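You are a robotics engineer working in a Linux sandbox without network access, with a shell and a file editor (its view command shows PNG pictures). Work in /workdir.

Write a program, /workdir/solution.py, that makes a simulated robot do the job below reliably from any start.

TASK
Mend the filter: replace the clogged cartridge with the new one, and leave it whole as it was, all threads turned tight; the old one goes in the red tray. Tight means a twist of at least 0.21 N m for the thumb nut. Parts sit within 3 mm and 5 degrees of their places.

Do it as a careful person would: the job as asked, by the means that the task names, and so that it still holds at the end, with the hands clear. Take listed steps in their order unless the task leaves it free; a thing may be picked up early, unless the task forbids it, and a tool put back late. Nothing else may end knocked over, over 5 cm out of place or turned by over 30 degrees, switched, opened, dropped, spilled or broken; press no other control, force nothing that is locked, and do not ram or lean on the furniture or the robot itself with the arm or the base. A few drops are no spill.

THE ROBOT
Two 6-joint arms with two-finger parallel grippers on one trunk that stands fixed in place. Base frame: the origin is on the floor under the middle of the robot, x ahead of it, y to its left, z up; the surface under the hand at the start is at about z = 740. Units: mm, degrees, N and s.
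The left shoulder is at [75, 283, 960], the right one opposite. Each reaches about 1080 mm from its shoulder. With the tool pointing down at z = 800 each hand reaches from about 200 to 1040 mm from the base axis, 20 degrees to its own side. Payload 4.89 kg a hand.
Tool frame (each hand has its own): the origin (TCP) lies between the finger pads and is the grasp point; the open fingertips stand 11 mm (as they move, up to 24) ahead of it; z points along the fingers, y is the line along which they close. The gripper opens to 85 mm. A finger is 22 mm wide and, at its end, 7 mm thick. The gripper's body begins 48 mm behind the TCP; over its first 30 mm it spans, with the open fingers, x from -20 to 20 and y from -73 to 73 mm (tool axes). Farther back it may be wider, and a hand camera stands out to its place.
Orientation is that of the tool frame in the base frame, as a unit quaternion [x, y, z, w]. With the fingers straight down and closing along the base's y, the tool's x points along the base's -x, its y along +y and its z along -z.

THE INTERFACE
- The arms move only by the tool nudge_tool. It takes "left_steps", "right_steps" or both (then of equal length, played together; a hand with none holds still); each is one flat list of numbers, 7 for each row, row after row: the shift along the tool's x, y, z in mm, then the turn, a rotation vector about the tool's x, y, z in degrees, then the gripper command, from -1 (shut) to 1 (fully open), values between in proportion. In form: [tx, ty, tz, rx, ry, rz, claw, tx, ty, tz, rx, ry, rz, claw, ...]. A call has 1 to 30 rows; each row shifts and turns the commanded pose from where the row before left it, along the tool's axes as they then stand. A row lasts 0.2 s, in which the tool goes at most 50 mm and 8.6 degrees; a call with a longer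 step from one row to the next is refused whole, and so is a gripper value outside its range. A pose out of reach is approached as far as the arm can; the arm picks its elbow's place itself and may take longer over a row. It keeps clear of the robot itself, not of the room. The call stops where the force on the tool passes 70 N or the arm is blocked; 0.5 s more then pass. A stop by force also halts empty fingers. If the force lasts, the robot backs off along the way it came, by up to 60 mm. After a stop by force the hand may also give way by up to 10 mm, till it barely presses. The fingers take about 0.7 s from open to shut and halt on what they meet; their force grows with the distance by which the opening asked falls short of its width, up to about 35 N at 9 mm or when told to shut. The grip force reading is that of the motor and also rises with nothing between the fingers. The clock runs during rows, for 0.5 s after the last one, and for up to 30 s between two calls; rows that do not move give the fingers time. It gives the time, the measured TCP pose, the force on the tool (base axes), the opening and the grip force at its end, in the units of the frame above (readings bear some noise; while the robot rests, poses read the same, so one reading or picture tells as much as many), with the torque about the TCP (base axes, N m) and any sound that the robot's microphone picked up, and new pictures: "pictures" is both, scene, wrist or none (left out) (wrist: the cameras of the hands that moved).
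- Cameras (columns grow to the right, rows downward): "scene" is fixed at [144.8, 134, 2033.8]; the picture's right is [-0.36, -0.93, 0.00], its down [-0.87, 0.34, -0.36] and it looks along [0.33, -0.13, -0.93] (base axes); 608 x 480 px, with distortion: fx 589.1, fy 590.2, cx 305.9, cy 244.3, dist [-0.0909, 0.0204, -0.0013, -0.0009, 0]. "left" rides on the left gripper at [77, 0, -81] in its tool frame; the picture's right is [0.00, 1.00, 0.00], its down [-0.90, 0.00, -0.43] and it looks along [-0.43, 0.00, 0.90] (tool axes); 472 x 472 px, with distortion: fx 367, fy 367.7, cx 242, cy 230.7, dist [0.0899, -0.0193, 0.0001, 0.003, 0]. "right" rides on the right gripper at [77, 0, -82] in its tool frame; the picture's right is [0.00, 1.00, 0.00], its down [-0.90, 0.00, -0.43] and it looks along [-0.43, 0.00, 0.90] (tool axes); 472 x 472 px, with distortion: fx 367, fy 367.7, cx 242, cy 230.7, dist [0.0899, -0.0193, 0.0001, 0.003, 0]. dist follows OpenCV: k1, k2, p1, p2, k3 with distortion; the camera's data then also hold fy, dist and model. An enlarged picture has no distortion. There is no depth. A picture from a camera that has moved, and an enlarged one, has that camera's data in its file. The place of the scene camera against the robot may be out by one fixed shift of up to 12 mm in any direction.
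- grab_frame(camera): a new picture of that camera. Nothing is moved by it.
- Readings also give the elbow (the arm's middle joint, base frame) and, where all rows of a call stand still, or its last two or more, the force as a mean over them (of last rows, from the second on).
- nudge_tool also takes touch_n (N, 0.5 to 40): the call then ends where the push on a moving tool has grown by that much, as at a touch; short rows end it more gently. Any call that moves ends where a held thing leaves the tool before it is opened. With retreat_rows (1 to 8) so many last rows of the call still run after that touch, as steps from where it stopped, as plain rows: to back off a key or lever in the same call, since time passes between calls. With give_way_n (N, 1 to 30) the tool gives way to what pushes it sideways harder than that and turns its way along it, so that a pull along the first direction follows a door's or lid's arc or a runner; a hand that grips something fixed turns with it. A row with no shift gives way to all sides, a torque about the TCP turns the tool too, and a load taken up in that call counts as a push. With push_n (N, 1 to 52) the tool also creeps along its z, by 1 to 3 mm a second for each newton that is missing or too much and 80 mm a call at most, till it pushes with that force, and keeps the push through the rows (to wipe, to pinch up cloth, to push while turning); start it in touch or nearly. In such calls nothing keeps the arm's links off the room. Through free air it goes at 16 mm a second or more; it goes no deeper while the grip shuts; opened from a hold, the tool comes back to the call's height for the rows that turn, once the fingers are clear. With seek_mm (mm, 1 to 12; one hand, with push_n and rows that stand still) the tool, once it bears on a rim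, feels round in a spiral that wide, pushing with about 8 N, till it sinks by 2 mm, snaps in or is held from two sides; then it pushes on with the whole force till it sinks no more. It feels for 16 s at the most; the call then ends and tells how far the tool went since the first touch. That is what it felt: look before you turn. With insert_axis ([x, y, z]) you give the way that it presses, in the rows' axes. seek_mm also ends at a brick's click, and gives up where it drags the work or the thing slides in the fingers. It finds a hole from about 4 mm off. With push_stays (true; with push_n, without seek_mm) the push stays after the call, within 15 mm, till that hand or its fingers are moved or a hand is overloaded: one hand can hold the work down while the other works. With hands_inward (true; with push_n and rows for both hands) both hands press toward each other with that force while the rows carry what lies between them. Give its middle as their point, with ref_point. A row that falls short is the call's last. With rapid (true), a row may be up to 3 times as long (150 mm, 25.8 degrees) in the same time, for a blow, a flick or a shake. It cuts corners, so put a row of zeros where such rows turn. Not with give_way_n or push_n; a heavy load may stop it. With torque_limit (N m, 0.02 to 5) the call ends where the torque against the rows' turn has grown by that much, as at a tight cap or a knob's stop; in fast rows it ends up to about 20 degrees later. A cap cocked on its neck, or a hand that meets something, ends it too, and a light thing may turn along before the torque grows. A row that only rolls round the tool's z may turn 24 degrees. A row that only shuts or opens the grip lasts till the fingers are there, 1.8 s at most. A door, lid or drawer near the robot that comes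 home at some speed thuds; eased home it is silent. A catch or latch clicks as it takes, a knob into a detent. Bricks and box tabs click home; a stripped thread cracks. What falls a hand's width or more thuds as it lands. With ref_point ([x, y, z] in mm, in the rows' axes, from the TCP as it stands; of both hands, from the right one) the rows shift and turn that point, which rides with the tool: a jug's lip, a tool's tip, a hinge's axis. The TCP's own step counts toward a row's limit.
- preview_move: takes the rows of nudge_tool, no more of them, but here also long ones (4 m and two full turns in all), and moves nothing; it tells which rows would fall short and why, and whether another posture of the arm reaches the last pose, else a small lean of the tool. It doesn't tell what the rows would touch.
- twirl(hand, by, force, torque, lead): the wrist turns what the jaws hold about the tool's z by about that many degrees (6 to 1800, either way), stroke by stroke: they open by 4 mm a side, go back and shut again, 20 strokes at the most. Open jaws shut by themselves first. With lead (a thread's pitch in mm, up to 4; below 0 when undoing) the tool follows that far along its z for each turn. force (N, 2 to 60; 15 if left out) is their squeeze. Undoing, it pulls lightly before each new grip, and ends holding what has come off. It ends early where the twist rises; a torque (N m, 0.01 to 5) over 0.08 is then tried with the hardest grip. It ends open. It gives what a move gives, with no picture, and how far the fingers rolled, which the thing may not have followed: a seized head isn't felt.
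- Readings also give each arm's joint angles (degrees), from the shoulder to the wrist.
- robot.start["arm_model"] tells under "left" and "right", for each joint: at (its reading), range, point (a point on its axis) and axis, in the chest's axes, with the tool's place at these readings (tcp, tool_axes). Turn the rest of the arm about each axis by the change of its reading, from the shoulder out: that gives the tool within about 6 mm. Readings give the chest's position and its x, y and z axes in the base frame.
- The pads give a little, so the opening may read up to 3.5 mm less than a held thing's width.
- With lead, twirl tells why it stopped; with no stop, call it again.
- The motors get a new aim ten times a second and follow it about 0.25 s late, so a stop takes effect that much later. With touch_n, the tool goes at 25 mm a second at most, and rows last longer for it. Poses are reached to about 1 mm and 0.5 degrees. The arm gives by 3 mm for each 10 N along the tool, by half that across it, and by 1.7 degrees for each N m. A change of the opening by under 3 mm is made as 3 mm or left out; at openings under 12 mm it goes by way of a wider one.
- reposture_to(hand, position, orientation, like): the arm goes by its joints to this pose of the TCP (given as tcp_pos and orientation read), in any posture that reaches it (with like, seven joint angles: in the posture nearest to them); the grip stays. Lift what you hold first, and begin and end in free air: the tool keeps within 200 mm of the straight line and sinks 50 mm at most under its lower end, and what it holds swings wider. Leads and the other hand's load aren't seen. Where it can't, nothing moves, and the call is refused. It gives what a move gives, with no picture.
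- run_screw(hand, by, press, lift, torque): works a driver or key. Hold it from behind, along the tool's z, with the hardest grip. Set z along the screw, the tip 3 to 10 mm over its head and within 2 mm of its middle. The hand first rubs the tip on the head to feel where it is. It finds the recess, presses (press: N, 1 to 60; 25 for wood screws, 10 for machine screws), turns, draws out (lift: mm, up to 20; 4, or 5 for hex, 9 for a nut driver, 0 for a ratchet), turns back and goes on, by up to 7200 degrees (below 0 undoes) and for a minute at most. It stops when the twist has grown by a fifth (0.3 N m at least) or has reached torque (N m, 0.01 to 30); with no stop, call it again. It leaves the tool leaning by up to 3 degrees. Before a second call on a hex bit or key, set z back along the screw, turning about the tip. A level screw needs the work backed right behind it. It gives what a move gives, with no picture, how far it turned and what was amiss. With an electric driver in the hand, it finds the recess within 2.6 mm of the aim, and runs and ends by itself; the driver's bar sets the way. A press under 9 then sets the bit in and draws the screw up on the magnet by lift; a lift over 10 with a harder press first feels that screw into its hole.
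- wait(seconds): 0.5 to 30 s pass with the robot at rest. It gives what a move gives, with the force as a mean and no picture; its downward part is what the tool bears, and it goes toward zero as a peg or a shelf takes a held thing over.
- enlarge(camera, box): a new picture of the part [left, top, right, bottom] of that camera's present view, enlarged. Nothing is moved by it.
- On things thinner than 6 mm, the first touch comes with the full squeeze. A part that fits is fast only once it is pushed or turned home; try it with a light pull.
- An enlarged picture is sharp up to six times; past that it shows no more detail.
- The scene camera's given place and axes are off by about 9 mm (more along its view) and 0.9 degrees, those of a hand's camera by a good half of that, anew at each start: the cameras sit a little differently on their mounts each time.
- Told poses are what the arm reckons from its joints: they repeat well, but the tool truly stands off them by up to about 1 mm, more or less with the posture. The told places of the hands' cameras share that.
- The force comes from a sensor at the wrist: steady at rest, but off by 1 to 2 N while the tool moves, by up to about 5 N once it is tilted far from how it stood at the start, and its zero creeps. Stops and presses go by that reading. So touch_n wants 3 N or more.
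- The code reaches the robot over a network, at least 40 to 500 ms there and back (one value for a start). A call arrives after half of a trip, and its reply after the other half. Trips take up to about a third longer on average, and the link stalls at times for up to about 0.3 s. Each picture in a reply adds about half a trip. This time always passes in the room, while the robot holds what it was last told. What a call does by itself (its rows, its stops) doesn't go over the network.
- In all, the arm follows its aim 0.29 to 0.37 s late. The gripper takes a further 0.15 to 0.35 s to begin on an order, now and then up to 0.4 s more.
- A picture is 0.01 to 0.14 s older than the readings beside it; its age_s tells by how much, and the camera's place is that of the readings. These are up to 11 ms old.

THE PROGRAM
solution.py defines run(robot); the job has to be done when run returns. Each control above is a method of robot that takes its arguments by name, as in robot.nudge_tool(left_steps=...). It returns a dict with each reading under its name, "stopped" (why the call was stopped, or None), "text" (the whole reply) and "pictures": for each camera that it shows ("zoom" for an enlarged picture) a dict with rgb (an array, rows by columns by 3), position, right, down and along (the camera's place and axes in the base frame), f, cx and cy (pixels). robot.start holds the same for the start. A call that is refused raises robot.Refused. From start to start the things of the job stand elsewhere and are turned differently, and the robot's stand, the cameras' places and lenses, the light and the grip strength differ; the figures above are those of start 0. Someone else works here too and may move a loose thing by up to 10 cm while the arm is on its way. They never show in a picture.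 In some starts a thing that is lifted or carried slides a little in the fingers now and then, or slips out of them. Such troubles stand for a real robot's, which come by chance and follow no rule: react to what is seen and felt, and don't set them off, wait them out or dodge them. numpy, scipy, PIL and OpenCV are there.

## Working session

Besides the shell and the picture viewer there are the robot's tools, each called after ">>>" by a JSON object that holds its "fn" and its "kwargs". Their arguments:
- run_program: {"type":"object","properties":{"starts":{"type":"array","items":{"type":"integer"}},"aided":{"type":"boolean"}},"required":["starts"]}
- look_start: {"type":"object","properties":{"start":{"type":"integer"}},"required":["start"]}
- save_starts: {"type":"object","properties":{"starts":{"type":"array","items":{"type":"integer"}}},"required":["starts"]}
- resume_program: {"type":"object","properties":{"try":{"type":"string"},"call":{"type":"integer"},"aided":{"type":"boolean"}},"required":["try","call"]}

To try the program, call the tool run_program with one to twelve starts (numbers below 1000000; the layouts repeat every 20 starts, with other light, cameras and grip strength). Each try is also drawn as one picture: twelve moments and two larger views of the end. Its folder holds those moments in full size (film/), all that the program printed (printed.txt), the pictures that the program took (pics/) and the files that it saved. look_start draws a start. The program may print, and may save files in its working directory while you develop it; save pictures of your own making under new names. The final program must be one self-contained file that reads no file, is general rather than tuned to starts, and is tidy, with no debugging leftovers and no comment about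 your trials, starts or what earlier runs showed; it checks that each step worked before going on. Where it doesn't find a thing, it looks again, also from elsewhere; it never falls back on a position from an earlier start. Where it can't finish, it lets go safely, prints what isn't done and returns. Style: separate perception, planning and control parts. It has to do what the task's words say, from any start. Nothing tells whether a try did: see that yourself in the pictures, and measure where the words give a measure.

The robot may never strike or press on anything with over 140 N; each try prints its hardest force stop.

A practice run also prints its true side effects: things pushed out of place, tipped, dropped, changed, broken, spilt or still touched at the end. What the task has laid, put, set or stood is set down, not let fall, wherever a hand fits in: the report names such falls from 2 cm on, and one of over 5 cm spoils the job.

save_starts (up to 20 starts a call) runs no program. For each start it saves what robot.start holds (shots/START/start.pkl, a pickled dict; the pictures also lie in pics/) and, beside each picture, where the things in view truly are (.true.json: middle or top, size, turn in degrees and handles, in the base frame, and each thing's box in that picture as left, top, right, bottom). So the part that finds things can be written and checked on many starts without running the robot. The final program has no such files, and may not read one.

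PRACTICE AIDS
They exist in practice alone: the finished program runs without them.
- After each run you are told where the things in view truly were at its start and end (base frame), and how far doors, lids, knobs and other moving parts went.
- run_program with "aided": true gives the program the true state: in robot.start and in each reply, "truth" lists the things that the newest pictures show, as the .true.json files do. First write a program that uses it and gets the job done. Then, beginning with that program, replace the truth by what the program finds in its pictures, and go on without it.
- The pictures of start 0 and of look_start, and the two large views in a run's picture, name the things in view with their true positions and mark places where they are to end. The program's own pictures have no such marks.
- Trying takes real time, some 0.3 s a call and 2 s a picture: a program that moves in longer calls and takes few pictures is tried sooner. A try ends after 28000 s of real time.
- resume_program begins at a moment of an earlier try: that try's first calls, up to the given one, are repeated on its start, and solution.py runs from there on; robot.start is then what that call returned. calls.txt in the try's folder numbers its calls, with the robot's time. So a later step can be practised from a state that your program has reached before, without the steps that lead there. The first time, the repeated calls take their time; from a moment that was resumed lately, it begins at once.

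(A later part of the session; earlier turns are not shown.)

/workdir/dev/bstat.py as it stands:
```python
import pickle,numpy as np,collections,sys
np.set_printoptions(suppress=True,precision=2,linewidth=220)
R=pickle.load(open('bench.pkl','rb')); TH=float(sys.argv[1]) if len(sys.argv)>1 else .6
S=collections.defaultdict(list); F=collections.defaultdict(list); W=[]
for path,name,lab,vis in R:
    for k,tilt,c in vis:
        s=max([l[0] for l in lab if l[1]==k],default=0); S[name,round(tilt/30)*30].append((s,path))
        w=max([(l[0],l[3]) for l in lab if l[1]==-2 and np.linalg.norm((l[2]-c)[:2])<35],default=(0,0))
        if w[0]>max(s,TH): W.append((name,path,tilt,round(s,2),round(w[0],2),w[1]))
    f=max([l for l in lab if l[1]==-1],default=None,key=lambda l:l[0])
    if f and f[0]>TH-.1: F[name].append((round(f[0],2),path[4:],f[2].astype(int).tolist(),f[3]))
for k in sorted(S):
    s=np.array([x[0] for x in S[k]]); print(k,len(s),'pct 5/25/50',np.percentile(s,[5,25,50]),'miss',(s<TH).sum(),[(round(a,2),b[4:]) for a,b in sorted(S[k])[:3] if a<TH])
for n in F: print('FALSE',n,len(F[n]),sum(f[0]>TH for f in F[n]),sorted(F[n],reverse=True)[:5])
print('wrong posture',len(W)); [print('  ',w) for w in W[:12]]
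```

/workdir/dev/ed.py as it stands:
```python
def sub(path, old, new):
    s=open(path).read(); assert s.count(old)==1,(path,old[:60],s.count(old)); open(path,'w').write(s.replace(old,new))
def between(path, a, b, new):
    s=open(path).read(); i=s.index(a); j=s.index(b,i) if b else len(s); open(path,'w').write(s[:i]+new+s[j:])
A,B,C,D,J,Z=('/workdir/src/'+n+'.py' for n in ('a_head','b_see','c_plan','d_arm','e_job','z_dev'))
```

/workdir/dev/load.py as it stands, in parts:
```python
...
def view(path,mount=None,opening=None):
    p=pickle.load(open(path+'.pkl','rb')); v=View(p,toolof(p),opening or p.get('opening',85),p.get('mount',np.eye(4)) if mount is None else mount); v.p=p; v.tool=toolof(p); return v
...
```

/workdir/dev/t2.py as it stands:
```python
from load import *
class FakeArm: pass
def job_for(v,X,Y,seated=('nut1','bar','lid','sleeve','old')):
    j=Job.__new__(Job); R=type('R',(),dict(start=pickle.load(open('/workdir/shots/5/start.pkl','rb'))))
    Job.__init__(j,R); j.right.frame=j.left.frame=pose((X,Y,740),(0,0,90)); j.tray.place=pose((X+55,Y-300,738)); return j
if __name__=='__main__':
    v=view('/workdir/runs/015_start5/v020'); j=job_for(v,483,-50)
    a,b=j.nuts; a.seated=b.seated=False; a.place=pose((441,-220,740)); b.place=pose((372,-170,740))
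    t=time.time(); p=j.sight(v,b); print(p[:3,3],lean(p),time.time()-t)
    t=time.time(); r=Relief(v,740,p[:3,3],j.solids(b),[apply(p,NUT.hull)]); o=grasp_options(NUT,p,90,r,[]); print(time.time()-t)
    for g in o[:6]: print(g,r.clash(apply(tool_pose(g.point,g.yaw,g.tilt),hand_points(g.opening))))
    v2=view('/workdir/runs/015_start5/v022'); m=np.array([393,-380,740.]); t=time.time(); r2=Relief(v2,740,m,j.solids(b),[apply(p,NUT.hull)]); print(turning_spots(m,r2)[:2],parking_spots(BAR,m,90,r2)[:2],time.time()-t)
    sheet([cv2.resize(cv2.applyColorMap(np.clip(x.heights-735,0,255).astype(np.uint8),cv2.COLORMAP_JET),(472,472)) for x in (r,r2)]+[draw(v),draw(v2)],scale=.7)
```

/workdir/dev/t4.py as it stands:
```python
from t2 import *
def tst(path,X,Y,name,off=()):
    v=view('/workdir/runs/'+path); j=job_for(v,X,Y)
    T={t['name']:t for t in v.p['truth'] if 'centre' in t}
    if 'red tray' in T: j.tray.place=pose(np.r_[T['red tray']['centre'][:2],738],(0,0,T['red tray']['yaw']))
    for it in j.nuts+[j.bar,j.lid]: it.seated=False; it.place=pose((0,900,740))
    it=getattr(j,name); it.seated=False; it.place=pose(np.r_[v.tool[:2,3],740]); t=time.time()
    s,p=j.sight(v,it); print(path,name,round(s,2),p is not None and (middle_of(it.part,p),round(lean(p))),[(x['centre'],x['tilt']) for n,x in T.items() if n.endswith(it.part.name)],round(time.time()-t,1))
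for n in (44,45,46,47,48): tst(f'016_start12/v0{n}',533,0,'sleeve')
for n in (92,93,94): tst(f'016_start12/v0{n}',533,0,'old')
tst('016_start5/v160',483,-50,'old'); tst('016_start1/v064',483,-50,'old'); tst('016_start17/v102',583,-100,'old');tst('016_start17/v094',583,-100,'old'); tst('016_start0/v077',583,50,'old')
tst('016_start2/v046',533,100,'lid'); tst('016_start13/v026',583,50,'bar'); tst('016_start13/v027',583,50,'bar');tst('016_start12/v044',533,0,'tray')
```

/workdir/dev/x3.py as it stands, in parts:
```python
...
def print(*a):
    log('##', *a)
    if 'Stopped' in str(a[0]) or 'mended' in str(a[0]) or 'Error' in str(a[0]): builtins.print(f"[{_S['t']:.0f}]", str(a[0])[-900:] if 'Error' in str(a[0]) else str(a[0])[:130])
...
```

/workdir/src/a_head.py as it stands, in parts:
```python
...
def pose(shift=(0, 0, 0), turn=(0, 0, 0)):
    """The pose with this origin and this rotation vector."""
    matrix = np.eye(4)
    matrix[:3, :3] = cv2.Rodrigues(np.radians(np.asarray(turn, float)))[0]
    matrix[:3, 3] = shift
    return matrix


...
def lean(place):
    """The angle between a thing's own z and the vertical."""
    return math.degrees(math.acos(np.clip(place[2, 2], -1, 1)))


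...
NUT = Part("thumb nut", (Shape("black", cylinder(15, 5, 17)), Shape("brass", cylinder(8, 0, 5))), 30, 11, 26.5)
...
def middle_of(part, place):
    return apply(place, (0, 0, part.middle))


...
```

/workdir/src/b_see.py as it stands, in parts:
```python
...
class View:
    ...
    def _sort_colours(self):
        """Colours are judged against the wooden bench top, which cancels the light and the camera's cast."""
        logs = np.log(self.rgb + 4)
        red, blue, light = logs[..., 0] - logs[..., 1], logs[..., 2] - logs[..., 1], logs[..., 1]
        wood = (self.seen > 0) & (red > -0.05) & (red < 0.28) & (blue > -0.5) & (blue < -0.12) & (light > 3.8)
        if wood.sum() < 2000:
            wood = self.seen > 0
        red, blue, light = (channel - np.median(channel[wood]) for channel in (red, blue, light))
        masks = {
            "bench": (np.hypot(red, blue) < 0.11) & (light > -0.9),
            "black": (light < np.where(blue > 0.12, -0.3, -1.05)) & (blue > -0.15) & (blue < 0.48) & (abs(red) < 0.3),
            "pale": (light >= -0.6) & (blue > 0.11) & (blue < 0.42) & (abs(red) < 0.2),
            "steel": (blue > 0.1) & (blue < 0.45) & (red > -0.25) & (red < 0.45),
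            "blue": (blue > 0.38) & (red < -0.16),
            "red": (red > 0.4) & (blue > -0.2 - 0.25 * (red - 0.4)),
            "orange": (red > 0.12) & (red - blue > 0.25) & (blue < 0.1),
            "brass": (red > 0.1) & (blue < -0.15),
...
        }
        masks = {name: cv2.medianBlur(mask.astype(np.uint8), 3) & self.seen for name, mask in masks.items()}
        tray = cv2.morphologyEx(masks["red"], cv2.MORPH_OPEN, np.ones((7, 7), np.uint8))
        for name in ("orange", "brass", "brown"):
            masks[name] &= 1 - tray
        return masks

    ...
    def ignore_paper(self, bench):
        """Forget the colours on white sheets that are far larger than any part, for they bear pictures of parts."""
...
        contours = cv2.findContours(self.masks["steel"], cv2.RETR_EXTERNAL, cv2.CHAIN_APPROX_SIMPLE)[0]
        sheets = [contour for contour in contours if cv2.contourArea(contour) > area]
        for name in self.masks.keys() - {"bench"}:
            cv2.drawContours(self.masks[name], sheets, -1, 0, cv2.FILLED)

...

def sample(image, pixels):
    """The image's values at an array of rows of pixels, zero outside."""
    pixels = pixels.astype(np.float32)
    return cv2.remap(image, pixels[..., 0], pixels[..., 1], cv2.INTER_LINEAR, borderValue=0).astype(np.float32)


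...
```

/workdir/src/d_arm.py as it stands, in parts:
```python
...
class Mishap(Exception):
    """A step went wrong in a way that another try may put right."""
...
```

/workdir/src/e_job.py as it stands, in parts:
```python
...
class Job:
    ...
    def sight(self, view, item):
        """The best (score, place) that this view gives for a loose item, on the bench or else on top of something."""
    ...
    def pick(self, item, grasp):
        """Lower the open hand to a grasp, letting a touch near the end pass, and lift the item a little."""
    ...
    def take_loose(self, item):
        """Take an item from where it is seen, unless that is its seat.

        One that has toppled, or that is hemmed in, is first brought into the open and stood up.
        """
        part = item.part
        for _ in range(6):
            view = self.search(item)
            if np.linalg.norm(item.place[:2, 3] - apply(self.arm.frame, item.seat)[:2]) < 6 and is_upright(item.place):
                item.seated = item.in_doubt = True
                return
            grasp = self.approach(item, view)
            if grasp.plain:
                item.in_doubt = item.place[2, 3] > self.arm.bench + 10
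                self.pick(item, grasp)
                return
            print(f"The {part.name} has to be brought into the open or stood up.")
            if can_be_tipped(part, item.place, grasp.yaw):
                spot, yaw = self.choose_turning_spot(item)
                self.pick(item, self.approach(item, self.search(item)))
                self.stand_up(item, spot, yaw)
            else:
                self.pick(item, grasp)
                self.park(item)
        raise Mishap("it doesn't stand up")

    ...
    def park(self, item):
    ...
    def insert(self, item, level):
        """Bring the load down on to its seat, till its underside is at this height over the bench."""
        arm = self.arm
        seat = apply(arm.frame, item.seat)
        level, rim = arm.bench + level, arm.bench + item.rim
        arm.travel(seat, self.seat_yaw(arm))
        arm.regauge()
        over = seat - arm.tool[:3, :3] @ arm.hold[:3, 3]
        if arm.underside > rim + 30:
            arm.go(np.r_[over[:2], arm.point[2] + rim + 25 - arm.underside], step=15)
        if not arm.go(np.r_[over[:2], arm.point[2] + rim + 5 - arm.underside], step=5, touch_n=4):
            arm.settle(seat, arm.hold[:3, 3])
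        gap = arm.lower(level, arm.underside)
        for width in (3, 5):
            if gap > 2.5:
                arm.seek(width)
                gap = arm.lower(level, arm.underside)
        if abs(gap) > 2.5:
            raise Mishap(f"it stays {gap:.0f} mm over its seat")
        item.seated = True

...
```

View /workdir/v.png

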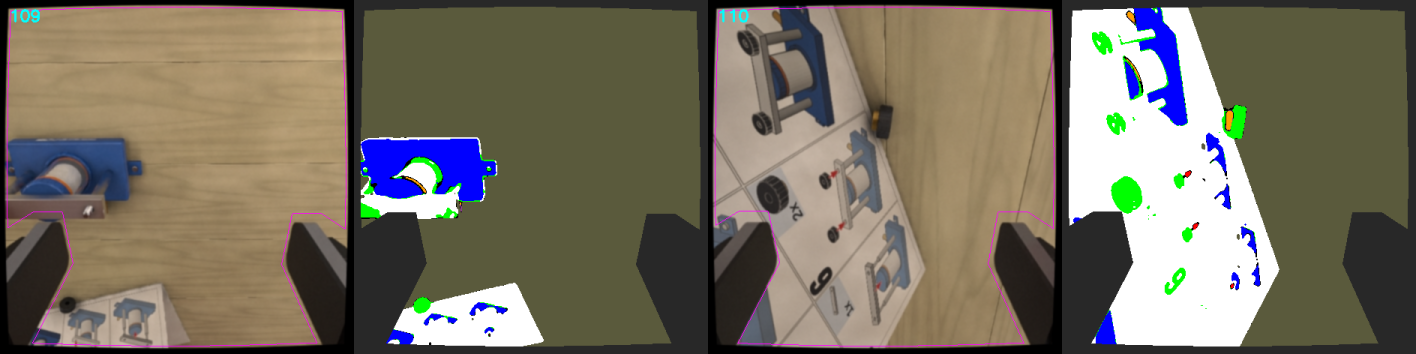

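```bash
cd /workdir; PYTHONPATH=dev python3 - <<'EOF'
from ed import *
sub(B,'''        contours = cv2.findContours(self.masks["steel"], cv2.RETR_EXTERNAL, cv2.CHAIN_APPROX_SIMPLE)[0]
''','''        contours = cv2.findContours(patches(self.masks["pale"]), cv2.RETR_EXTERNAL, cv2.CHAIN_APPROX_SIMPLE)[0]
''')
sub(B,'''        tray = cv2.morphologyEx(masks["red"], cv2.MORPH_OPEN, np.ones((7, 7), np.uint8))
        for name in ("orange", "brass", "brown"):
            masks[name] &= 1 - tray
''','''        for name in ("orange", "brass", "brown"):
            masks[name] &= 1 - patches(masks["red"])
''')
sub(B,'''def sample(image, pixels):''','''def patches(mask):
    """The mask without its thin lines and fringes."""
    return cv2.morphologyEx(mask, cv2.MORPH_OPEN, np.ones((5, 5), np.uint8))


def sample(image, pixels):''')
sub(J,'''                self.pick(item, grasp)
                self.park(item)
''','''                self.pick(item, grasp)
                item.spot = None
                self.park(item)
''')
sub(J,'''        if abs(gap) > 2.5:
            raise Mishap(f"it stays {gap:.0f} mm over its seat")''','''        if not -5 < gap < 2.5:
            raise Mishap(f"it comes to rest {abs(gap):.0f} mm off the height of its seat")''')
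EOF
cd dev; cat >> t4.py <<'EOF'
def tnut(path,X,Y):
    v=view('/workdir/runs/'+path); j=job_for(v,X,Y); it=j.nuts[0]; it.seated=False; it.place=pose(np.r_[v.tool[:2,3],740]); s,p=j.sight(v,it); print(path,s,p is not None and (middle_of(NUT,p),lean(p)))
tnut('018_start47/v110',483,-50); tnut('018_start47/v111',483,-50); tnut('016_start15/v020',583,0)
EOF
python3 t4.py | cut -c1-130; timeout 400 python3 bench.py 300; python3 bstat.py | cut -c1-210 | grep -v "^   "
```

```text
016_start12/v044 sleeve 0.85 (array([ 564.71, -329.07,  778.  ]), 0) [([564.0, -330.0, 780.0], 0)] 2.5
016_start12/v045 sleeve 0.62 (array([ 563.89, -329.1 ,  778.  ]), 0) [([564.0, -330.0, 780.0], 0)] 1.6
016_start12/v046 sleeve 0.76 (array([ 565.33, -328.64,  778.  ]), 0) [([564.0, -330.0, 780.0], 0)] 1.3
016_start12/v047 sleeve 0.77 (array([ 564.45, -329.74,  778.  ]), 0) [([564.0, -330.0, 780.0], 0)] 1.6
016_start12/v048 sleeve 0.78 (array([ 562.72, -328.56,  778.  ]), 0) [([564.0, -330.0, 780.0], 0)] 2.0
016_start12/v092 old 0.79 (array([ 570.36, -214.59,  762.  ]), 90) [([570.0, -215.0, 762.0], 90)] 1.6
016_start12/v093 old 0.59 (array([ 557.49, -209.97,  762.  ]), 90) [([570.0, -215.0, 762.0], 90)] 1.6
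016_start12/v094 old 0.85 (array([ 570.05, -214.03,  762.  ]), 90) [([570.0, -215.0, 762.0], 90)] 0.3
016_start5/v160 old 0.83 (array([ 539.43, -350.25,  772.  ]), 0) [([537.0, -351.0, 774.0], 0)] 1.6
016_start1/v064 old 0.81 (array([ 601. , -142.5,  762. ]), 90) [([600.0, -142.0, 762.0], 90)] 0.3
016_start17/v102 old 0.78 (array([464.13, -80.85, 762.  ]), 90) [([464.0, -81.0, 762.0], 90)] 1.7
016_start17/v094 old 0.82 (array([ 656.59, -195.84,  762.  ]), 90) [([655.0, -196.0, 762.0], 90)] 0.3
016_start0/v077 old 0.89 (array([468.66,  -6.09, 770.  ]), 180) [([468.0, -6.0, 770.0], 180)] 0.3
016_start2/v046 lid 0.8 (array([554.4 , -90.17, 747.  ]), 180) [([554.0, -90.0, 751.0], 180)] 2.1
016_start13/v026 bar 0.46 (array([758.17, 244.82, 746.  ]), 0) [([412.0, -12.0, 746.0], 180)] 2.2
016_start13/v027 bar 0 False [([412.0, -12.0, 746.0], 180)] 2.2
016_start12/v044 tray 0.67 (array([ 589.98, -300.7 ,  755.  ]), 0) [([588.0, -301.0, 757.0], 0)] 0.1
018_start47/v110 0.8466635982625401 (array([ 777.97, -110.79,  755.  ]), 90.0)
018_start47/v111 0.7627076056122555 (array([ 777.68, -110.25,  755.  ]), 90.0)
016_start15/v020 0.8735237435689802 (array([ 533.59, -170.64,  751.  ]), 0.0)
673
210.3662874698639
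('clamp bar', 0) 45 pct 5/25/50 [0.92 0.95 0.97] miss 0 []
('clamp bar', 180) 2 pct 5/25/50 [0.9  0.91 0.93] miss 0 []
('clear sleeve', 0) 17 pct 5/25/50 [0.   0.   0.72] miss 7 [(0, 'start12/v044'), (0, 'start12/v045'), (0, 'start12/v047')]
('clear sleeve', 90) 2 pct 5/25/50 [0.85 0.86 0.86] miss 0 []
('clogged cartridge', 0) 8 pct 5/25/50 [0.   0.65 0.87] miss 2 [(0, 'start18/v143'), (0, 'start5/v160')]
('clogged cartridge', 90) 17 pct 5/25/50 [0.71 0.73 0.83] miss 0 []
('clogged cartridge', 180) 2 pct 5/25/50 [0.86 0.87 0.87] miss 0 []
('filter lid', 0) 20 pct 5/25/50 [0.8  0.87 0.89] miss 0 []
('filter lid', 30) 2 pct 5/25/50 [0.69 0.72 0.77] miss 0 []
('filter lid', 180) 12 pct 5/25/50 [0.78 0.8  0.81] miss 0 []
('new cartridge', 0) 77 pct 5/25/50 [0.9  0.94 0.95] miss 0 []
('new cartridge', 90) 5 pct 5/25/50 [0.75 0.75 0.84] miss 0 []
('new cartridge', 180) 5 pct 5/25/50 [0.18 0.88 0.91] miss 1 [(0, 'start18/v143')]
('thumb nut', 0) 144 pct 5/25/50 [0.81 0.85 0.86] miss 2 [(0, 'start1/v029'), (0, 'start1/v030')]
('thumb nut', 90) 4 pct 5/25/50 [0. 0. 0.] miss 3 [(0, 'start18/v047'), (0, 'start18/v053'), (0, 'start18/v064')]
('thumb nut', 180) 3 pct 5/25/50 [0.77 0.79 0.83] miss 0 []
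FALSE filter lid 53 8 [(0.78, 'start18/v144', [336, 165, 750], 180), (0.73, 'start18/v146', [357, 154, 750], 180), (0.72, 'start13/v157', [554, 233, 750], 180), (0.67, 'start0/v077', [476, -5, 750], 180), (0.65
FALSE thumb nut 51 11 [(0.69, 'start2/v083', [217, 255, 755], 90), (0.65, 'start5/v130', [913, -314, 755], 90), (0.65, 'start18/v078', [874, 660, 755], 90), (0.65, 'start16/v104', [619, -45, 754], 90), (0.63, '
FALSE clamp bar 99 28 [(0.69, 'start19/v044', [660, 6, 753], 90), (0.68, 'start18/v064', [779, -234, 754], 90), (0.68, 'start16/v138', [457, -971, 746], 0), (0.68, 'start16/v098', [762, 9, 753], 90), (0.68, 'st
FALSE new cartridge 44 19 [(0.85, 'start0/v077', [468, -6, 769], 180), (0.8, 'start2/v047', [555, -80, 769], 180), (0.74, 'start2/v048', [554, -92, 769], 180), (0.72, 'start2/v052', [536, -84, 769], 180), (0.7,
FALSE clogged cartridge 46 17 [(0.88, 'start18/v146', [351, 150, 769], 180), (0.86, 'start13/v157', [546, 232, 769], 180), (0.84, 'start2/v048', [554, -93, 769], 180), (0.81, 'start2/v047', [555, -80, 770], 180
FALSE clear sleeve 1 0 [(0.51, 'start16/v137', [379, -776, 769], 90)]
wrong posture 9
```

```bash
cd /workdir; cat mk.sh; ls; wc -l src/*; cat src/a_head.py
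```

```text
#!/bin/bash
# dev build: ./mk.sh [extra files]; final build: ./mk.sh final
cd /workdir
if [ "$1" = final ]; then cat src/[a-y]_*.py > solution.py; else cat src/[a-z]_*.py "$@" > solution.py; fi
python3 -m py_compile solution.py && wc -l solution.py
__pycache__
dev
m0.png
m1.png
mk.sh
pics
runs
shots
solution.py
src
src_bak_015
src_bak_016
start0
v.png
v1.png
  141 src/a_head.py
  370 src/b_see.py
  165 src/c_plan.py
  219 src/d_arm.py
  564 src/e_job.py
   69 src/z_dev.py
 1528 total
"""Replace the clogged cartridge of a clamped filter with a two-armed robot.

Lengths are in mm, angles in degrees, forces in N and torques in N m. A pose is a 4 x 4 matrix.
"""
import math
from contextlib import suppress
from dataclasses import dataclass, field
from functools import lru_cache
from itertools import product

import cv2
import numpy as np
from scipy.optimize import least_squares
from scipy.spatial.transform import Rotation

# ---------------------------------------------------------------------------------------------
# Geometry and the shapes of the parts
# ---------------------------------------------------------------------------------------------

UP = np.array([0.0, 0.0, 1.0])


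def pose(shift=(0, 0, 0), turn=(0, 0, 0)):
    """The pose with this origin and this rotation vector."""
    matrix = np.eye(4)
    matrix[:3, :3] = cv2.Rodrigues(np.radians(np.asarray(turn, float)))[0]
    matrix[:3, 3] = shift
    return matrix


def apply(matrix, points):
    return np.asarray(points, float) @ matrix[:3, :3].T + matrix[:3, 3]


def heading(vector):
    return math.degrees(math.atan2(vector[1], vector[0]))


def wrap(angle, period=360.0):
    return (angle + period / 2) % period - period / 2


def lean(place):
    """The angle between a thing's own z and the vertical."""
    return math.degrees(math.acos(np.clip(place[2, 2], -1, 1)))


def is_upright(place):
    return lean(place) < 12


def is_inverted(place):
    return lean(place) > 168


def is_lying(place):
    return abs(lean(place) - 90) < 12


def cylinder(radius, bottom, top):
    angles = np.linspace(0, 2 * np.pi, 60, endpoint=False)
    return np.array([(radius * np.cos(a), radius * np.sin(a), z) for z in (bottom, top) for a in angles])


def box(length, width, bottom, top):
    return np.array([(x * length / 2, y * width / 2, z) for x in (-1, 1) for y in (-1, 1) for z in (bottom, top)])


@dataclass(frozen=True, eq=False)
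class Shape:
    """A convex piece of one colour, given by its corner points."""
    colour: str
    points: np.ndarray
    bore: float = 0.0  # of a ring: its inner width as a share of the outer one

    def shown(self, place):
        """The corners of what shows its colour: of a steel box only the top, as its sides mirror the bench."""
        points = apply(place, self.points)
        return points[np.argsort(points[:, 2])[-4:]] if self.colour == "steel" else points


@dataclass(frozen=True, eq=False)
class Part:
    """A thing of the job. Its frame lies in the middle of its underside, with z up."""
    name: str
    shapes: tuple        # the first one is its main body
    width: float         # between the fingers
    middle: float        # height of the middle of what the fingers can take
    grip: float = 0.0    # height of the TCP over the underside when it is held from above
    period: float = 0.0  # it looks the same after this turn about z; 0 for round things

    @property
    def hull(self):
        return np.concatenate([shape.points for shape in self.shapes])


NUT = Part("thumb nut", (Shape("black", cylinder(15, 5, 17)), Shape("brass", cylinder(8, 0, 5))), 30, 11, 26.5)
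BAR = Part("clamp bar", (Shape("steel", box(152, 28, 0, 12)),), 28, 6, 26, period=180)
LID = Part("lid", (Shape("blue", cylinder(29, 8, 22)), Shape("black", cylinder(25, 0, 8))), 58, 15, 29.5)
SLEEVE = Part("sleeve", (Shape("orange", cylinder(29, 68, 72), 0.9), Shape("orange", cylinder(29, 0, 4), 0.9)),
              58, 36, 57)
FOOT = Shape("black", cylinder(22, 0, 12))
NEW = Part("new cartridge", (Shape("pale", cylinder(21.8, 12, 60)), FOOT), 44, 30, 54)
OLD = Part("clogged cartridge", (Shape("brown", cylinder(21.8, 12, 60)), FOOT), 44, 30, 54)
TRAY = Part("red tray", (Shape("red", box(128, 128, 2, 35)),), 130, 17, period=90)

BENCH = 740.0       # the bench top lies at about this height
TRAY_FLOOR = 4.0    # heights over the bench top: the tray's floor,
SEAT = 22.0         # the seat of the cartridge and the sleeve,
LID_SEAT = 86.0     # the underside of the lid,
BAR_SEAT = 108.0    # the underside of the bar,
NUT_SEAT = 120.0    # the underside of a tight nut,
STUD_TIP = 135.0    # and the tips of the studs
STUD_OFFSET = 60.0  # of each stud from the filter's middle, along the filter's x
PITCH = 1.25
THREAD_LENGTH = 7.5  # a nut's way from where its thread takes to its seat

# The convex pieces of the filter's fixed base: its plate, lugs, nipples, collar and posts. Then those of the tray.
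BASE_PIECES = [box(170, 100, 0, SEAT), box(206, 26, 0, 6), box(72, 26, 0, 18) - (0, 63, 0), cylinder(35, 0, 28),
               *(cylinder(7, 0, STUD_TIP) + (side * STUD_OFFSET, 0, 0) for side in (-1, 1))]
TRAY_PIECES = [box(130, 130, 0, TRAY_FLOOR),
               *(apply(pose(turn=(0, 0, yaw)), box(5, 130, 0, 35) + (62.5, 0, 0)) for yaw in (0, 90, 180, 270))]


def middle_of(part, place):
    return apply(place, (0, 0, part.middle))


def bottom_of(part, place):
    return apply(place, part.hull)[:, 2].min()


def is_over(point, solid):
    """Whether a point lies over a convex solid, or nearly."""
    return cv2.pointPolygonTest(cv2.convexHull(solid[:, :2].astype(np.float32)), tuple(map(float, point[:2])), True) > -5


def fingertip(opening):
    """How far the fingertips stand ahead of the TCP."""
    return float(np.interp(opening, (0, 30, 44, 58, 72, 85), (24.0, 24.0, 22.4, 19.8, 16.0, 11.2)))
```

```bash
cd /workdir; cat src/b_see.py
```

```text
# ---------------------------------------------------------------------------------------------
# Perception
# ---------------------------------------------------------------------------------------------


class View:
    """One picture of a hand camera, freed of distortion and sorted into colours."""

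    def __init__(self, picture, tool, opening, mount):
        self.tool = tool
        self.told = np.eye(4)
        axes = np.column_stack([picture["right"], picture["down"], picture["along"]])
        self.told[:3, :3] = Rotation.from_matrix(axes).as_matrix()
        self.told[:3, 3] = picture["position"]
        self.camera = self.told @ mount
        self.inverse = np.linalg.inv(self.camera)
        self.focal = np.array([picture["f"], picture.get("fy", picture["f"])])
        self.centre = np.array([picture["cx"], picture["cy"]])
        lens = np.array([[self.focal[0], 0, self.centre[0]], [0, self.focal[1], self.centre[1]], [0, 0, 1]])
        distortion = np.asarray(picture.get("dist", np.zeros(5)), float)
        raw = np.asarray(picture["rgb"], np.float32)
        self.rgb = cv2.GaussianBlur(cv2.undistort(raw, lens, distortion), (0, 0), 0.8)
        filled = cv2.undistort(np.ones(raw.shape[:2], np.float32), lens, distortion) > 0.99
        self.seen = cv2.erode(filled.astype(np.uint8), np.ones((5, 5), np.uint8), borderValue=0)
        self._hide_fingers(tool, opening)
        self.masks = self._sort_colours()

    def _hide_fingers(self, tool, opening):
        inner, tip = opening / 2, fingertip(opening) + 1
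        finger = [(x, y, z) for x in (-12, 12) for y, z in ((inner - 0.5, tip), (inner + 10, tip), (inner - 0.5, -45))]
        finger += [(x, y, z) for x in (-12, 12) for y, z in ((inner + 17, tip - 22), (75, -45))]
        for side in (1, -1):
            pixels = self.project(apply(tool, np.array(finger) * (1, side, 1)))
            cv2.fillConvexPoly(self.seen, cv2.convexHull(pixels.round().astype(np.int32)), 0)

    def _sort_colours(self):
        """Colours are judged against the wooden bench top, which cancels the light and the camera's cast."""
        logs = np.log(self.rgb + 4)
        red, blue, light = logs[..., 0] - logs[..., 1], logs[..., 2] - logs[..., 1], logs[..., 1]
        wood = (self.seen > 0) & (red > -0.05) & (red < 0.28) & (blue > -0.5) & (blue < -0.12) & (light > 3.8)
        if wood.sum() < 2000:
            wood = self.seen > 0
        red, blue, light = (channel - np.median(channel[wood]) for channel in (red, blue, light))
        masks = {
            "bench": (np.hypot(red, blue) < 0.11) & (light > -0.9),
            "black": (light < np.where(blue > 0.12, -0.3, -1.05)) & (blue > -0.15) & (blue < 0.48) & (abs(red) < 0.3),
            "pale": (light >= -0.6) & (blue > 0.11) & (blue < 0.42) & (abs(red) < 0.2),
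            "steel": (blue > 0.1) & (blue < 0.45) & (red > -0.25) & (red < 0.45),
            "blue": (blue > 0.38) & (red < -0.16),
            "red": (red > 0.4) & (blue > -0.2 - 0.25 * (red - 0.4)),
            "orange": (red > 0.12) & (red - blue > 0.25) & (blue < 0.1),
            "brass": (red > 0.1) & (blue < -0.15),
            "brown": (red > 0.1) & (red < 0.7) & (blue < -0.04) & (light < -0.15),
        }
        masks = {name: cv2.medianBlur(mask.astype(np.uint8), 3) & self.seen for name, mask in masks.items()}
        for name in ("orange", "brass", "brown"):
            masks[name] &= 1 - patches(masks["red"])
        return masks

    def silhouette(self, points):
        """A mask of the convex piece with these corners."""
        mask = np.zeros_like(self.seen)
        cv2.fillConvexPoly(mask, cv2.convexHull(self.project(points).round().astype(np.int32)), 1)
        return mask

    def hide(self, points):
        """Leave out what lies behind a held thing with these corners."""
        self.seen &= 1 - grow(self.silhouette(points), 5)
        self.masks = {name: mask & self.seen for name, mask in self.masks.items()}

    def ignore_paper(self, bench):
        """Forget the colours on white sheets that are far larger than any part, for they bear pictures of parts."""
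        area = 16000 * (self.focal[0] / (self.camera[2, 3] - bench)) ** 2
        contours = cv2.findContours(patches(self.masks["pale"]), cv2.RETR_EXTERNAL, cv2.CHAIN_APPROX_SIMPLE)[0]
        sheets = [contour for contour in contours if cv2.contourArea(contour) > area]
        for name in self.masks.keys() - {"bench"}:
            cv2.drawContours(self.masks[name], sheets, -1, 0, cv2.FILLED)

    def share(self, colour, points):
        """The share of the points in sight that show this colour."""
        pixels = self.project(points).reshape(1, -1, 2)
        return float(sample(self.masks[colour], pixels).sum() / max(sample(self.seen, pixels).sum(), 1.0))

    def project(self, points):
        local = apply(self.inverse, points)
        return local[..., :2] / np.maximum(local[..., 2:], 1.0) * self.focal + self.centre

    def on_plane(self, pixels, height):
        """The points at this height that the pixels show."""
        flat = (np.asarray(pixels, float) - self.centre) / self.focal
        rays = np.concatenate([flat, np.ones(flat.shape[:-1] + (1,))], -1) @ self.camera[:3, :3].T
        return self.camera[:3, 3] + rays * (height - self.camera[2, 3]) / np.minimum(rays[..., 2:], -1e-3)

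    def outline(self, points, count):
        """Evenly spread points on the silhouette of a convex piece: in space, as pixels, and their outward normals."""
        pixels = self.project(points)
        corners = cv2.convexHull(pixels.astype(np.float32), returnPoints=False)[:, 0]
        following = np.roll(corners, -1)
        sides = pixels[following] - pixels[corners]
        lengths = np.maximum(np.linalg.norm(sides, axis=1), 1e-6)
        ends = np.cumsum(lengths)
        along = (np.arange(count) + 0.5) / count * ends[-1]
        k = np.searchsorted(ends, along)
        share = (1 - (ends[k] - along) / lengths[k])[:, None]
        spots = points[corners[k]] * (1 - share) + points[following[k]] * share
        return spots, self.project(spots), sides[k, ::-1] * (1, -1) / lengths[k, None]


def grow(mask, margin):
    return cv2.dilate(mask, np.ones((2 * margin + 1, 2 * margin + 1), np.uint8))


def patches(mask):
    """The mask without its thin lines and fringes."""
    return cv2.morphologyEx(mask, cv2.MORPH_OPEN, np.ones((5, 5), np.uint8))


def sample(image, pixels):
    """The image's values at an array of rows of pixels, zero outside."""
    pixels = pixels.astype(np.float32)
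    return cv2.remap(image, pixels[..., 0], pixels[..., 1], cv2.INTER_LINEAR, borderValue=0).astype(np.float32)


def likeness(view, part, place):
    """About 1 where a part at this place is filled with its colours and ends at its outline, down to 0 and less."""
    if sample(view.seen, view.outline(apply(place, part.hull), 48)[1][None]).mean() < 0.55:
        return 0.0
    eye = apply(np.linalg.inv(place), view.camera[:3, 3])
    painted, agrees = np.zeros_like(view.seen), np.zeros_like(view.seen)
    for shape in sorted(part.shapes, key=lambda shape: -abs(shape.points[:, 2].mean() - eye[2])):
        region = view.silhouette(shape.shown(place))
        if shape.bore:
            lower, upper = np.split(apply(place, shape.points * (shape.bore, shape.bore, 1)), 2)
            region &= 1 - (view.silhouette(lower) & view.silhouette(upper))
        agrees = np.where(region, view.masks[shape.colour], agrees)
        painted |= region
    border = (grow(painted, 6) - grow(painted, 2)) & view.seen
    spill = (view.masks[part.shapes[0].colour] & border).sum() / max(border.sum(), 1)
    return float(agrees.sum() / max((painted & view.seen).sum(), 1) - spill)


def find_edges(view, shape, place, reach):
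    """Points of a shape's outline (in its own frame), the edges found for them, and the outline's normals."""
    spots, pixels, normals = view.outline(shape.shown(place), 96)
    steps = np.arange(-reach - 3, reach + 3.1, 0.5)
    lines = pixels[:, None] + steps[None, :, None] * normals[:, None]
    colours, member = sample(view.rgb, lines), sample(view.masks[shape.colour], lines)
    seen = sample(view.seen, lines)
    slope = np.linalg.norm(colours[:, 2:] - colours[:, :-2], axis=2)[:, 4:-4]
    change = member[:, :-10] * (1 - 0.75 * member[:, 10:]) * seen[:, 10:]
    strength = slope * change * np.exp(-0.5 * (steps[5:-5] / (reach + 1)) ** 2)
    best = strength[:, 1:-1].argmax(1) + 1
    rows = np.arange(len(best))
    before, peak, after = (slope[rows, best + k] for k in (-1, 0, 1))
    offset = steps[best + 5] + 0.5 * np.clip((after - before) / np.maximum(2 * (2 * peak - before - after), 1e-3), -1, 1)
    found = strength[rows, best] > 2.0
    edges = pixels + offset[:, None] * normals
    return apply(np.linalg.inv(place), spots[found]), edges[found], normals[found]


def fit_outline(view, part, place_for, spreads):
    """Fit place_for(values) to the edges in a picture; each value is expected within its spread of zero.

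    Returns the place and, for each shape, the share of its outline that lies on an edge.
    """
    spreads = np.asarray(spreads, float)
    values = np.zeros(len(spreads))
    unit = max(1.0, 0.5 * view.focal[0] / np.linalg.norm((place_for(values) - view.camera)[:3, 3]))

    def gaps(trial):
        return ((view.project(apply(place_for(trial), spots)) - edges) * normals).sum(1)

    for reach in unit * np.array([10, 5, 2.5, 2.5]):
        found = [find_edges(view, shape, place_for(values), reach) for shape in part.shapes]
        spots, edges, normals = map(np.concatenate, zip(*found))
        if len(spots) < 8:
            return place_for(values), [0.0]
        weights = np.ones(len(spots))
        for _ in range(4):
            now = gaps(values)
            slopes = np.column_stack([(gaps(values + step) - now) / 0.05 for step in 0.05 * np.eye(len(values))])
            normal = slopes.T @ (slopes * weights[:, None]) + np.diag(1 / spreads ** 2)
            values = values - np.linalg.solve(normal, slopes.T @ (weights * now) + values / spreads ** 2)
            weights = 1 / (1 + (gaps(values) / (0.3 * reach)) ** 2)
    agrees = np.split(np.exp(-(gaps(values) / (1.5 * unit)) ** 2), np.cumsum([len(each[0]) for each in found[:-1]]))
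    return place_for(values), [float(each.sum() / 96) for each in agrees]


def slide_fit(view, part, place, rise=1e-3):
    """Fit a part that is free to slide and turn on its support; rise is how unsure its height is.

    Returns a score, which is 1 for a perfect match, and the place.
    """
    middle = middle_of(part, place)
    turn = 1e-3 if not part.period and (is_upright(place) or is_inverted(place)) else 20

    def place_for(values):
        return pose(middle + values[:3], (0, 0, values[3])) @ pose(-middle) @ place

    found, supports = fit_outline(view, part, place_for, (20, 20, rise, turn))
    return 0.5 * (max(supports) + likeness(view, part, found)), found


def match_solid(view, part, rests, cell=3.0):
    """Rough places where a solid part may be in one of these postures: a list of (response, place).

    Seen from above, a thing's footprint is where its colours show at both its lower and its upper end.
    """
    body = part.shapes[0]
    heights = body.shown(rests[0])[:, 2]
    low, high = np.interp((0.15, 0.85), (0, 1), (heights.min(), heights.max()))
    steps = np.arange(-130, 131) * cell
    grid = view.on_plane(view.centre, 0.5 * (low + high)) * (1, 1, 0) + np.dstack(np.meshgrid(steps, steps, [0.0]))
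    mask = np.max([view.masks[shape.colour] for shape in part.shapes], axis=0)
    pixels = [view.project(grid + (0, 0, height)) for height in (low, high)]
    plan = np.minimum(*(sample(mask, p) + 0.5 * (1 - sample(view.seen, p)) for p in pixels))
    result = []
    for rest in rests:
        corners = body.shown(rest)[:, :2] / cell
        half = int(abs(corners).max()) + 4
        inside = np.zeros((2 * half + 1, 2 * half + 1), np.uint8)
        cv2.fillConvexPoly(inside, cv2.convexHull((corners + half).round().astype(np.int32)), 1)
        border = grow(inside, 3) - inside
        response = cv2.filter2D(plan, -1, (inside / inside.sum() - border / border.sum()).astype(np.float32))
        for _ in range(8):
            _, peak, _, (column, row) = cv2.minMaxLoc(response)
            if peak < 0.3:
                break
            result.append((peak, pose(grid[row, column]) @ rest))
            cv2.circle(response, (column, row), half - 3, 0, -1)
    return result


def match_rings(view, part, rests):
    """The same for a clear part that shows only by its rings."""
    mask = view.masks[part.shapes[0].colour]
    pixels = np.argwhere(mask)[:, ::-1]
    if len(pixels) < 30:
        return []
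    pixels = pixels[::1 + len(pixels) // 1500]
    near = cv2.GaussianBlur(grow(mask, 2).astype(np.float32), (0, 0), 2) - cv2.blur(mask.astype(np.float32), (25, 25))
    result = []
    for rest in rests:
        probes = apply(rest, part.hull[::7])
        shifts = np.concatenate([view.on_plane(pixels, probe[2]) - probe for probe in probes[:9:3]])
        response = sample(near, view.project(shifts[:, None] + probes)).mean(1)
        best = response.argmax()
        if response[best] > 0.2:
            result.append((response[best], pose(shifts[best]) @ rest))
    return result


def locate(view, part, rests, rise=1e-3, plausible=lambda place: True):
    """Where the part is seen in one of these like postures: a list of (score, place)."""
    rough = (match_rings if part.shapes[0].bore else match_solid)(view, part, rests)
    starts = [place for _, place in sorted(rough, key=lambda match: -match[0]) if plausible(place)]
    starts = sorted(starts[:60], key=lambda start: -likeness(view, part, start))
    return [slide_fit(view, part, start, rise) for start in starts[:8]]


def is_at(view, part, place):
    """Whether the picture shows the part at about this place."""
    score, found = slide_fit(view, part, place)
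    return score > 0.35 and np.linalg.norm((found - place)[:3, 3]) < 4.5


def shows_end(view, place):
    """Whether the end of the bar that is nearer to the camera is where this place has it."""
    top = BAR.shapes[0].shown(place)
    middle = top.mean(0)
    end = np.linspace(*top[np.argsort(np.linalg.norm(top - view.camera[:3, 3], axis=1))[:2]], 9)
    inside, beyond = (view.share("steel", middle + (end - middle) * scale) for scale in (0.95, 1.05))
    return inside - beyond > 0.4


def gauge(view, part, hold, way, offsets):
    """How a held part sits in the tool's frame, if it may have shifted this way by about one of the offsets.

    Gives None if the part isn't seen there.
    """
    way = view.tool[:3, :3].T @ way
    lengthwise = part is BAR and abs(way @ hold[:3, 0]) > 0.5
    best, result = 0.2, None
    for offset in offsets:
        def place_for(values):
            return view.tool @ pose((offset + values[0]) * way + (0, values[1], 0)) @ hold

        place, supports = fit_outline(view, part, place_for, (10, 0.5))
        shift = (np.linalg.inv(view.tool) @ place - hold)[:3, 3] @ way
        support = max(supports) - 0.003 * abs(offset)
        if support > best and abs(shift - offset) < 10 and (not lengthwise or shows_end(view, place)):
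            best, result = support, pose(shift * way) @ hold
    return result


def find_nut_pair(view, bench):
    """The places of the two nuts over the blue base, as this picture alone shows them, or None."""
    level = bench + NUT_SEAT
    nuts = [(score, place[:3, 3]) for score, place in locate(view, NUT, [pose((0, 0, level))], rise=5)
            if score > 0.55 and abs(place[2, 3] - level) < 35]
    plate = [(x, y, SEAT) for x in np.linspace(-70, 70, 9) for y in np.linspace(-40, 40, 7)]
    best, pair = 0.0, None
    for k, (first_score, first) in enumerate(nuts):
        for second_score, second in nuts[:k]:
            frame = pose((first + second) / 2 - (0, 0, NUT_SEAT), (0, 0, heading(second - first)))
            if (first_score + second_score > best and abs(np.linalg.norm(second - first) - 2 * STUD_OFFSET) < 15
                    and view.share("blue", apply(frame, plate)) > 0.3):
                best, pair = first_score + second_score, (first, second)
    return pair


class Relief:
    """A height map of the bench round a point: the known solids, and as something tall whatever else a view shows."""
    CELL, SIZE, TALL = 2.0, 441, 200.0

    def __init__(self, view, bench, middle, solids, ignore=()):
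        self.corner = middle[:2] - self.CELL * (self.SIZE // 2)
        steps = np.arange(self.SIZE) * self.CELL
        pixels = view.project(np.dstack(np.meshgrid(self.corner[0] + steps, self.corner[1] + steps, [bench])))
        bare = cv2.medianBlur(view.masks["bench"], 7)
        known = np.max([view.silhouette(solid) for solid in [*solids, *ignore]], axis=0)
        strange = cv2.medianBlur(view.seen & (1 - (bare | grow(known, 8))), 11)
        heights = (self.TALL * (sample(strange, pixels) > 0.5)).astype(np.float32)
        for solid in sorted(solids, key=lambda solid: solid[:, 2].max()):
            cv2.fillConvexPoly(heights, cv2.convexHull(self._cells(solid)), solid[:, 2].max() - bench)
        self.heights = np.where(grow(heights, 1) > 0, bench + grow(heights, 1), 0)
        self.distances = self.CELL * cv2.distanceTransform(sample(bare, pixels).astype(np.uint8), cv2.DIST_L2, 5)

    def _cells(self, points):
        return np.round((points[..., :2] - self.corner) / self.CELL).astype(np.int32)

    def _read(self, image, points):
        cells = np.clip(self._cells(points), 0, self.SIZE - 1)
        return image[cells[..., 1], cells[..., 0]]

    def room(self, points):
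        """How far points are from anything that isn't seen to be bare bench."""
        return self._read(self.distances, points)

    def clash(self, points):
        """How far a set of points would have to be raised to clear what stands on the bench."""
        return np.maximum(0, (self._read(self.heights, points) + 2 - points[..., 2]).max(-1))


def calibrate(sightings, bench):
    """From (view, nut pair) seen all round the filter: the camera's true place on its mount, and the filter's frame.

    Returns both, and the error that is left, in pixels.
    """
    first, second = sightings[0][1]
    way = wrap(heading(second - first) - 90, 180) + 90
    axis = np.array([math.cos(math.radians(way)), math.sin(math.radians(way)), 0])
    knobs = np.array([(-STUD_OFFSET, 0, NUT_SEAT + 11), (STUD_OFFSET, 0, NUT_SEAT + 11)])
    seen = [view.project(np.array(sorted(pair, key=lambda p: p @ axis)) + (0, 0, 11)) for view, pair in sightings]

    def unpack(values):
        return pose(values[:3], values[3:6]), pose((values[6], values[7], bench), (0, 0, values[8]))

    def gaps(values):
        mount, frame = unpack(values)
        result = []
        for (view, _), pixels in zip(sightings, seen):
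            local = apply(np.linalg.inv(view.told @ mount) @ frame, knobs)
            result.append((local[:, :2] / local[:, 2:] * view.focal + view.centre - pixels).ravel())
        return np.concatenate(result + [values[:3] / 30, values[3:6] / 2])

    values = least_squares(gaps, np.r_[np.zeros(6), (first + second)[:2] / 2, way], loss="soft_l1").x
    return (*unpack(values), float(np.sqrt(np.mean(gaps(values)[:-6] ** 2))))
```

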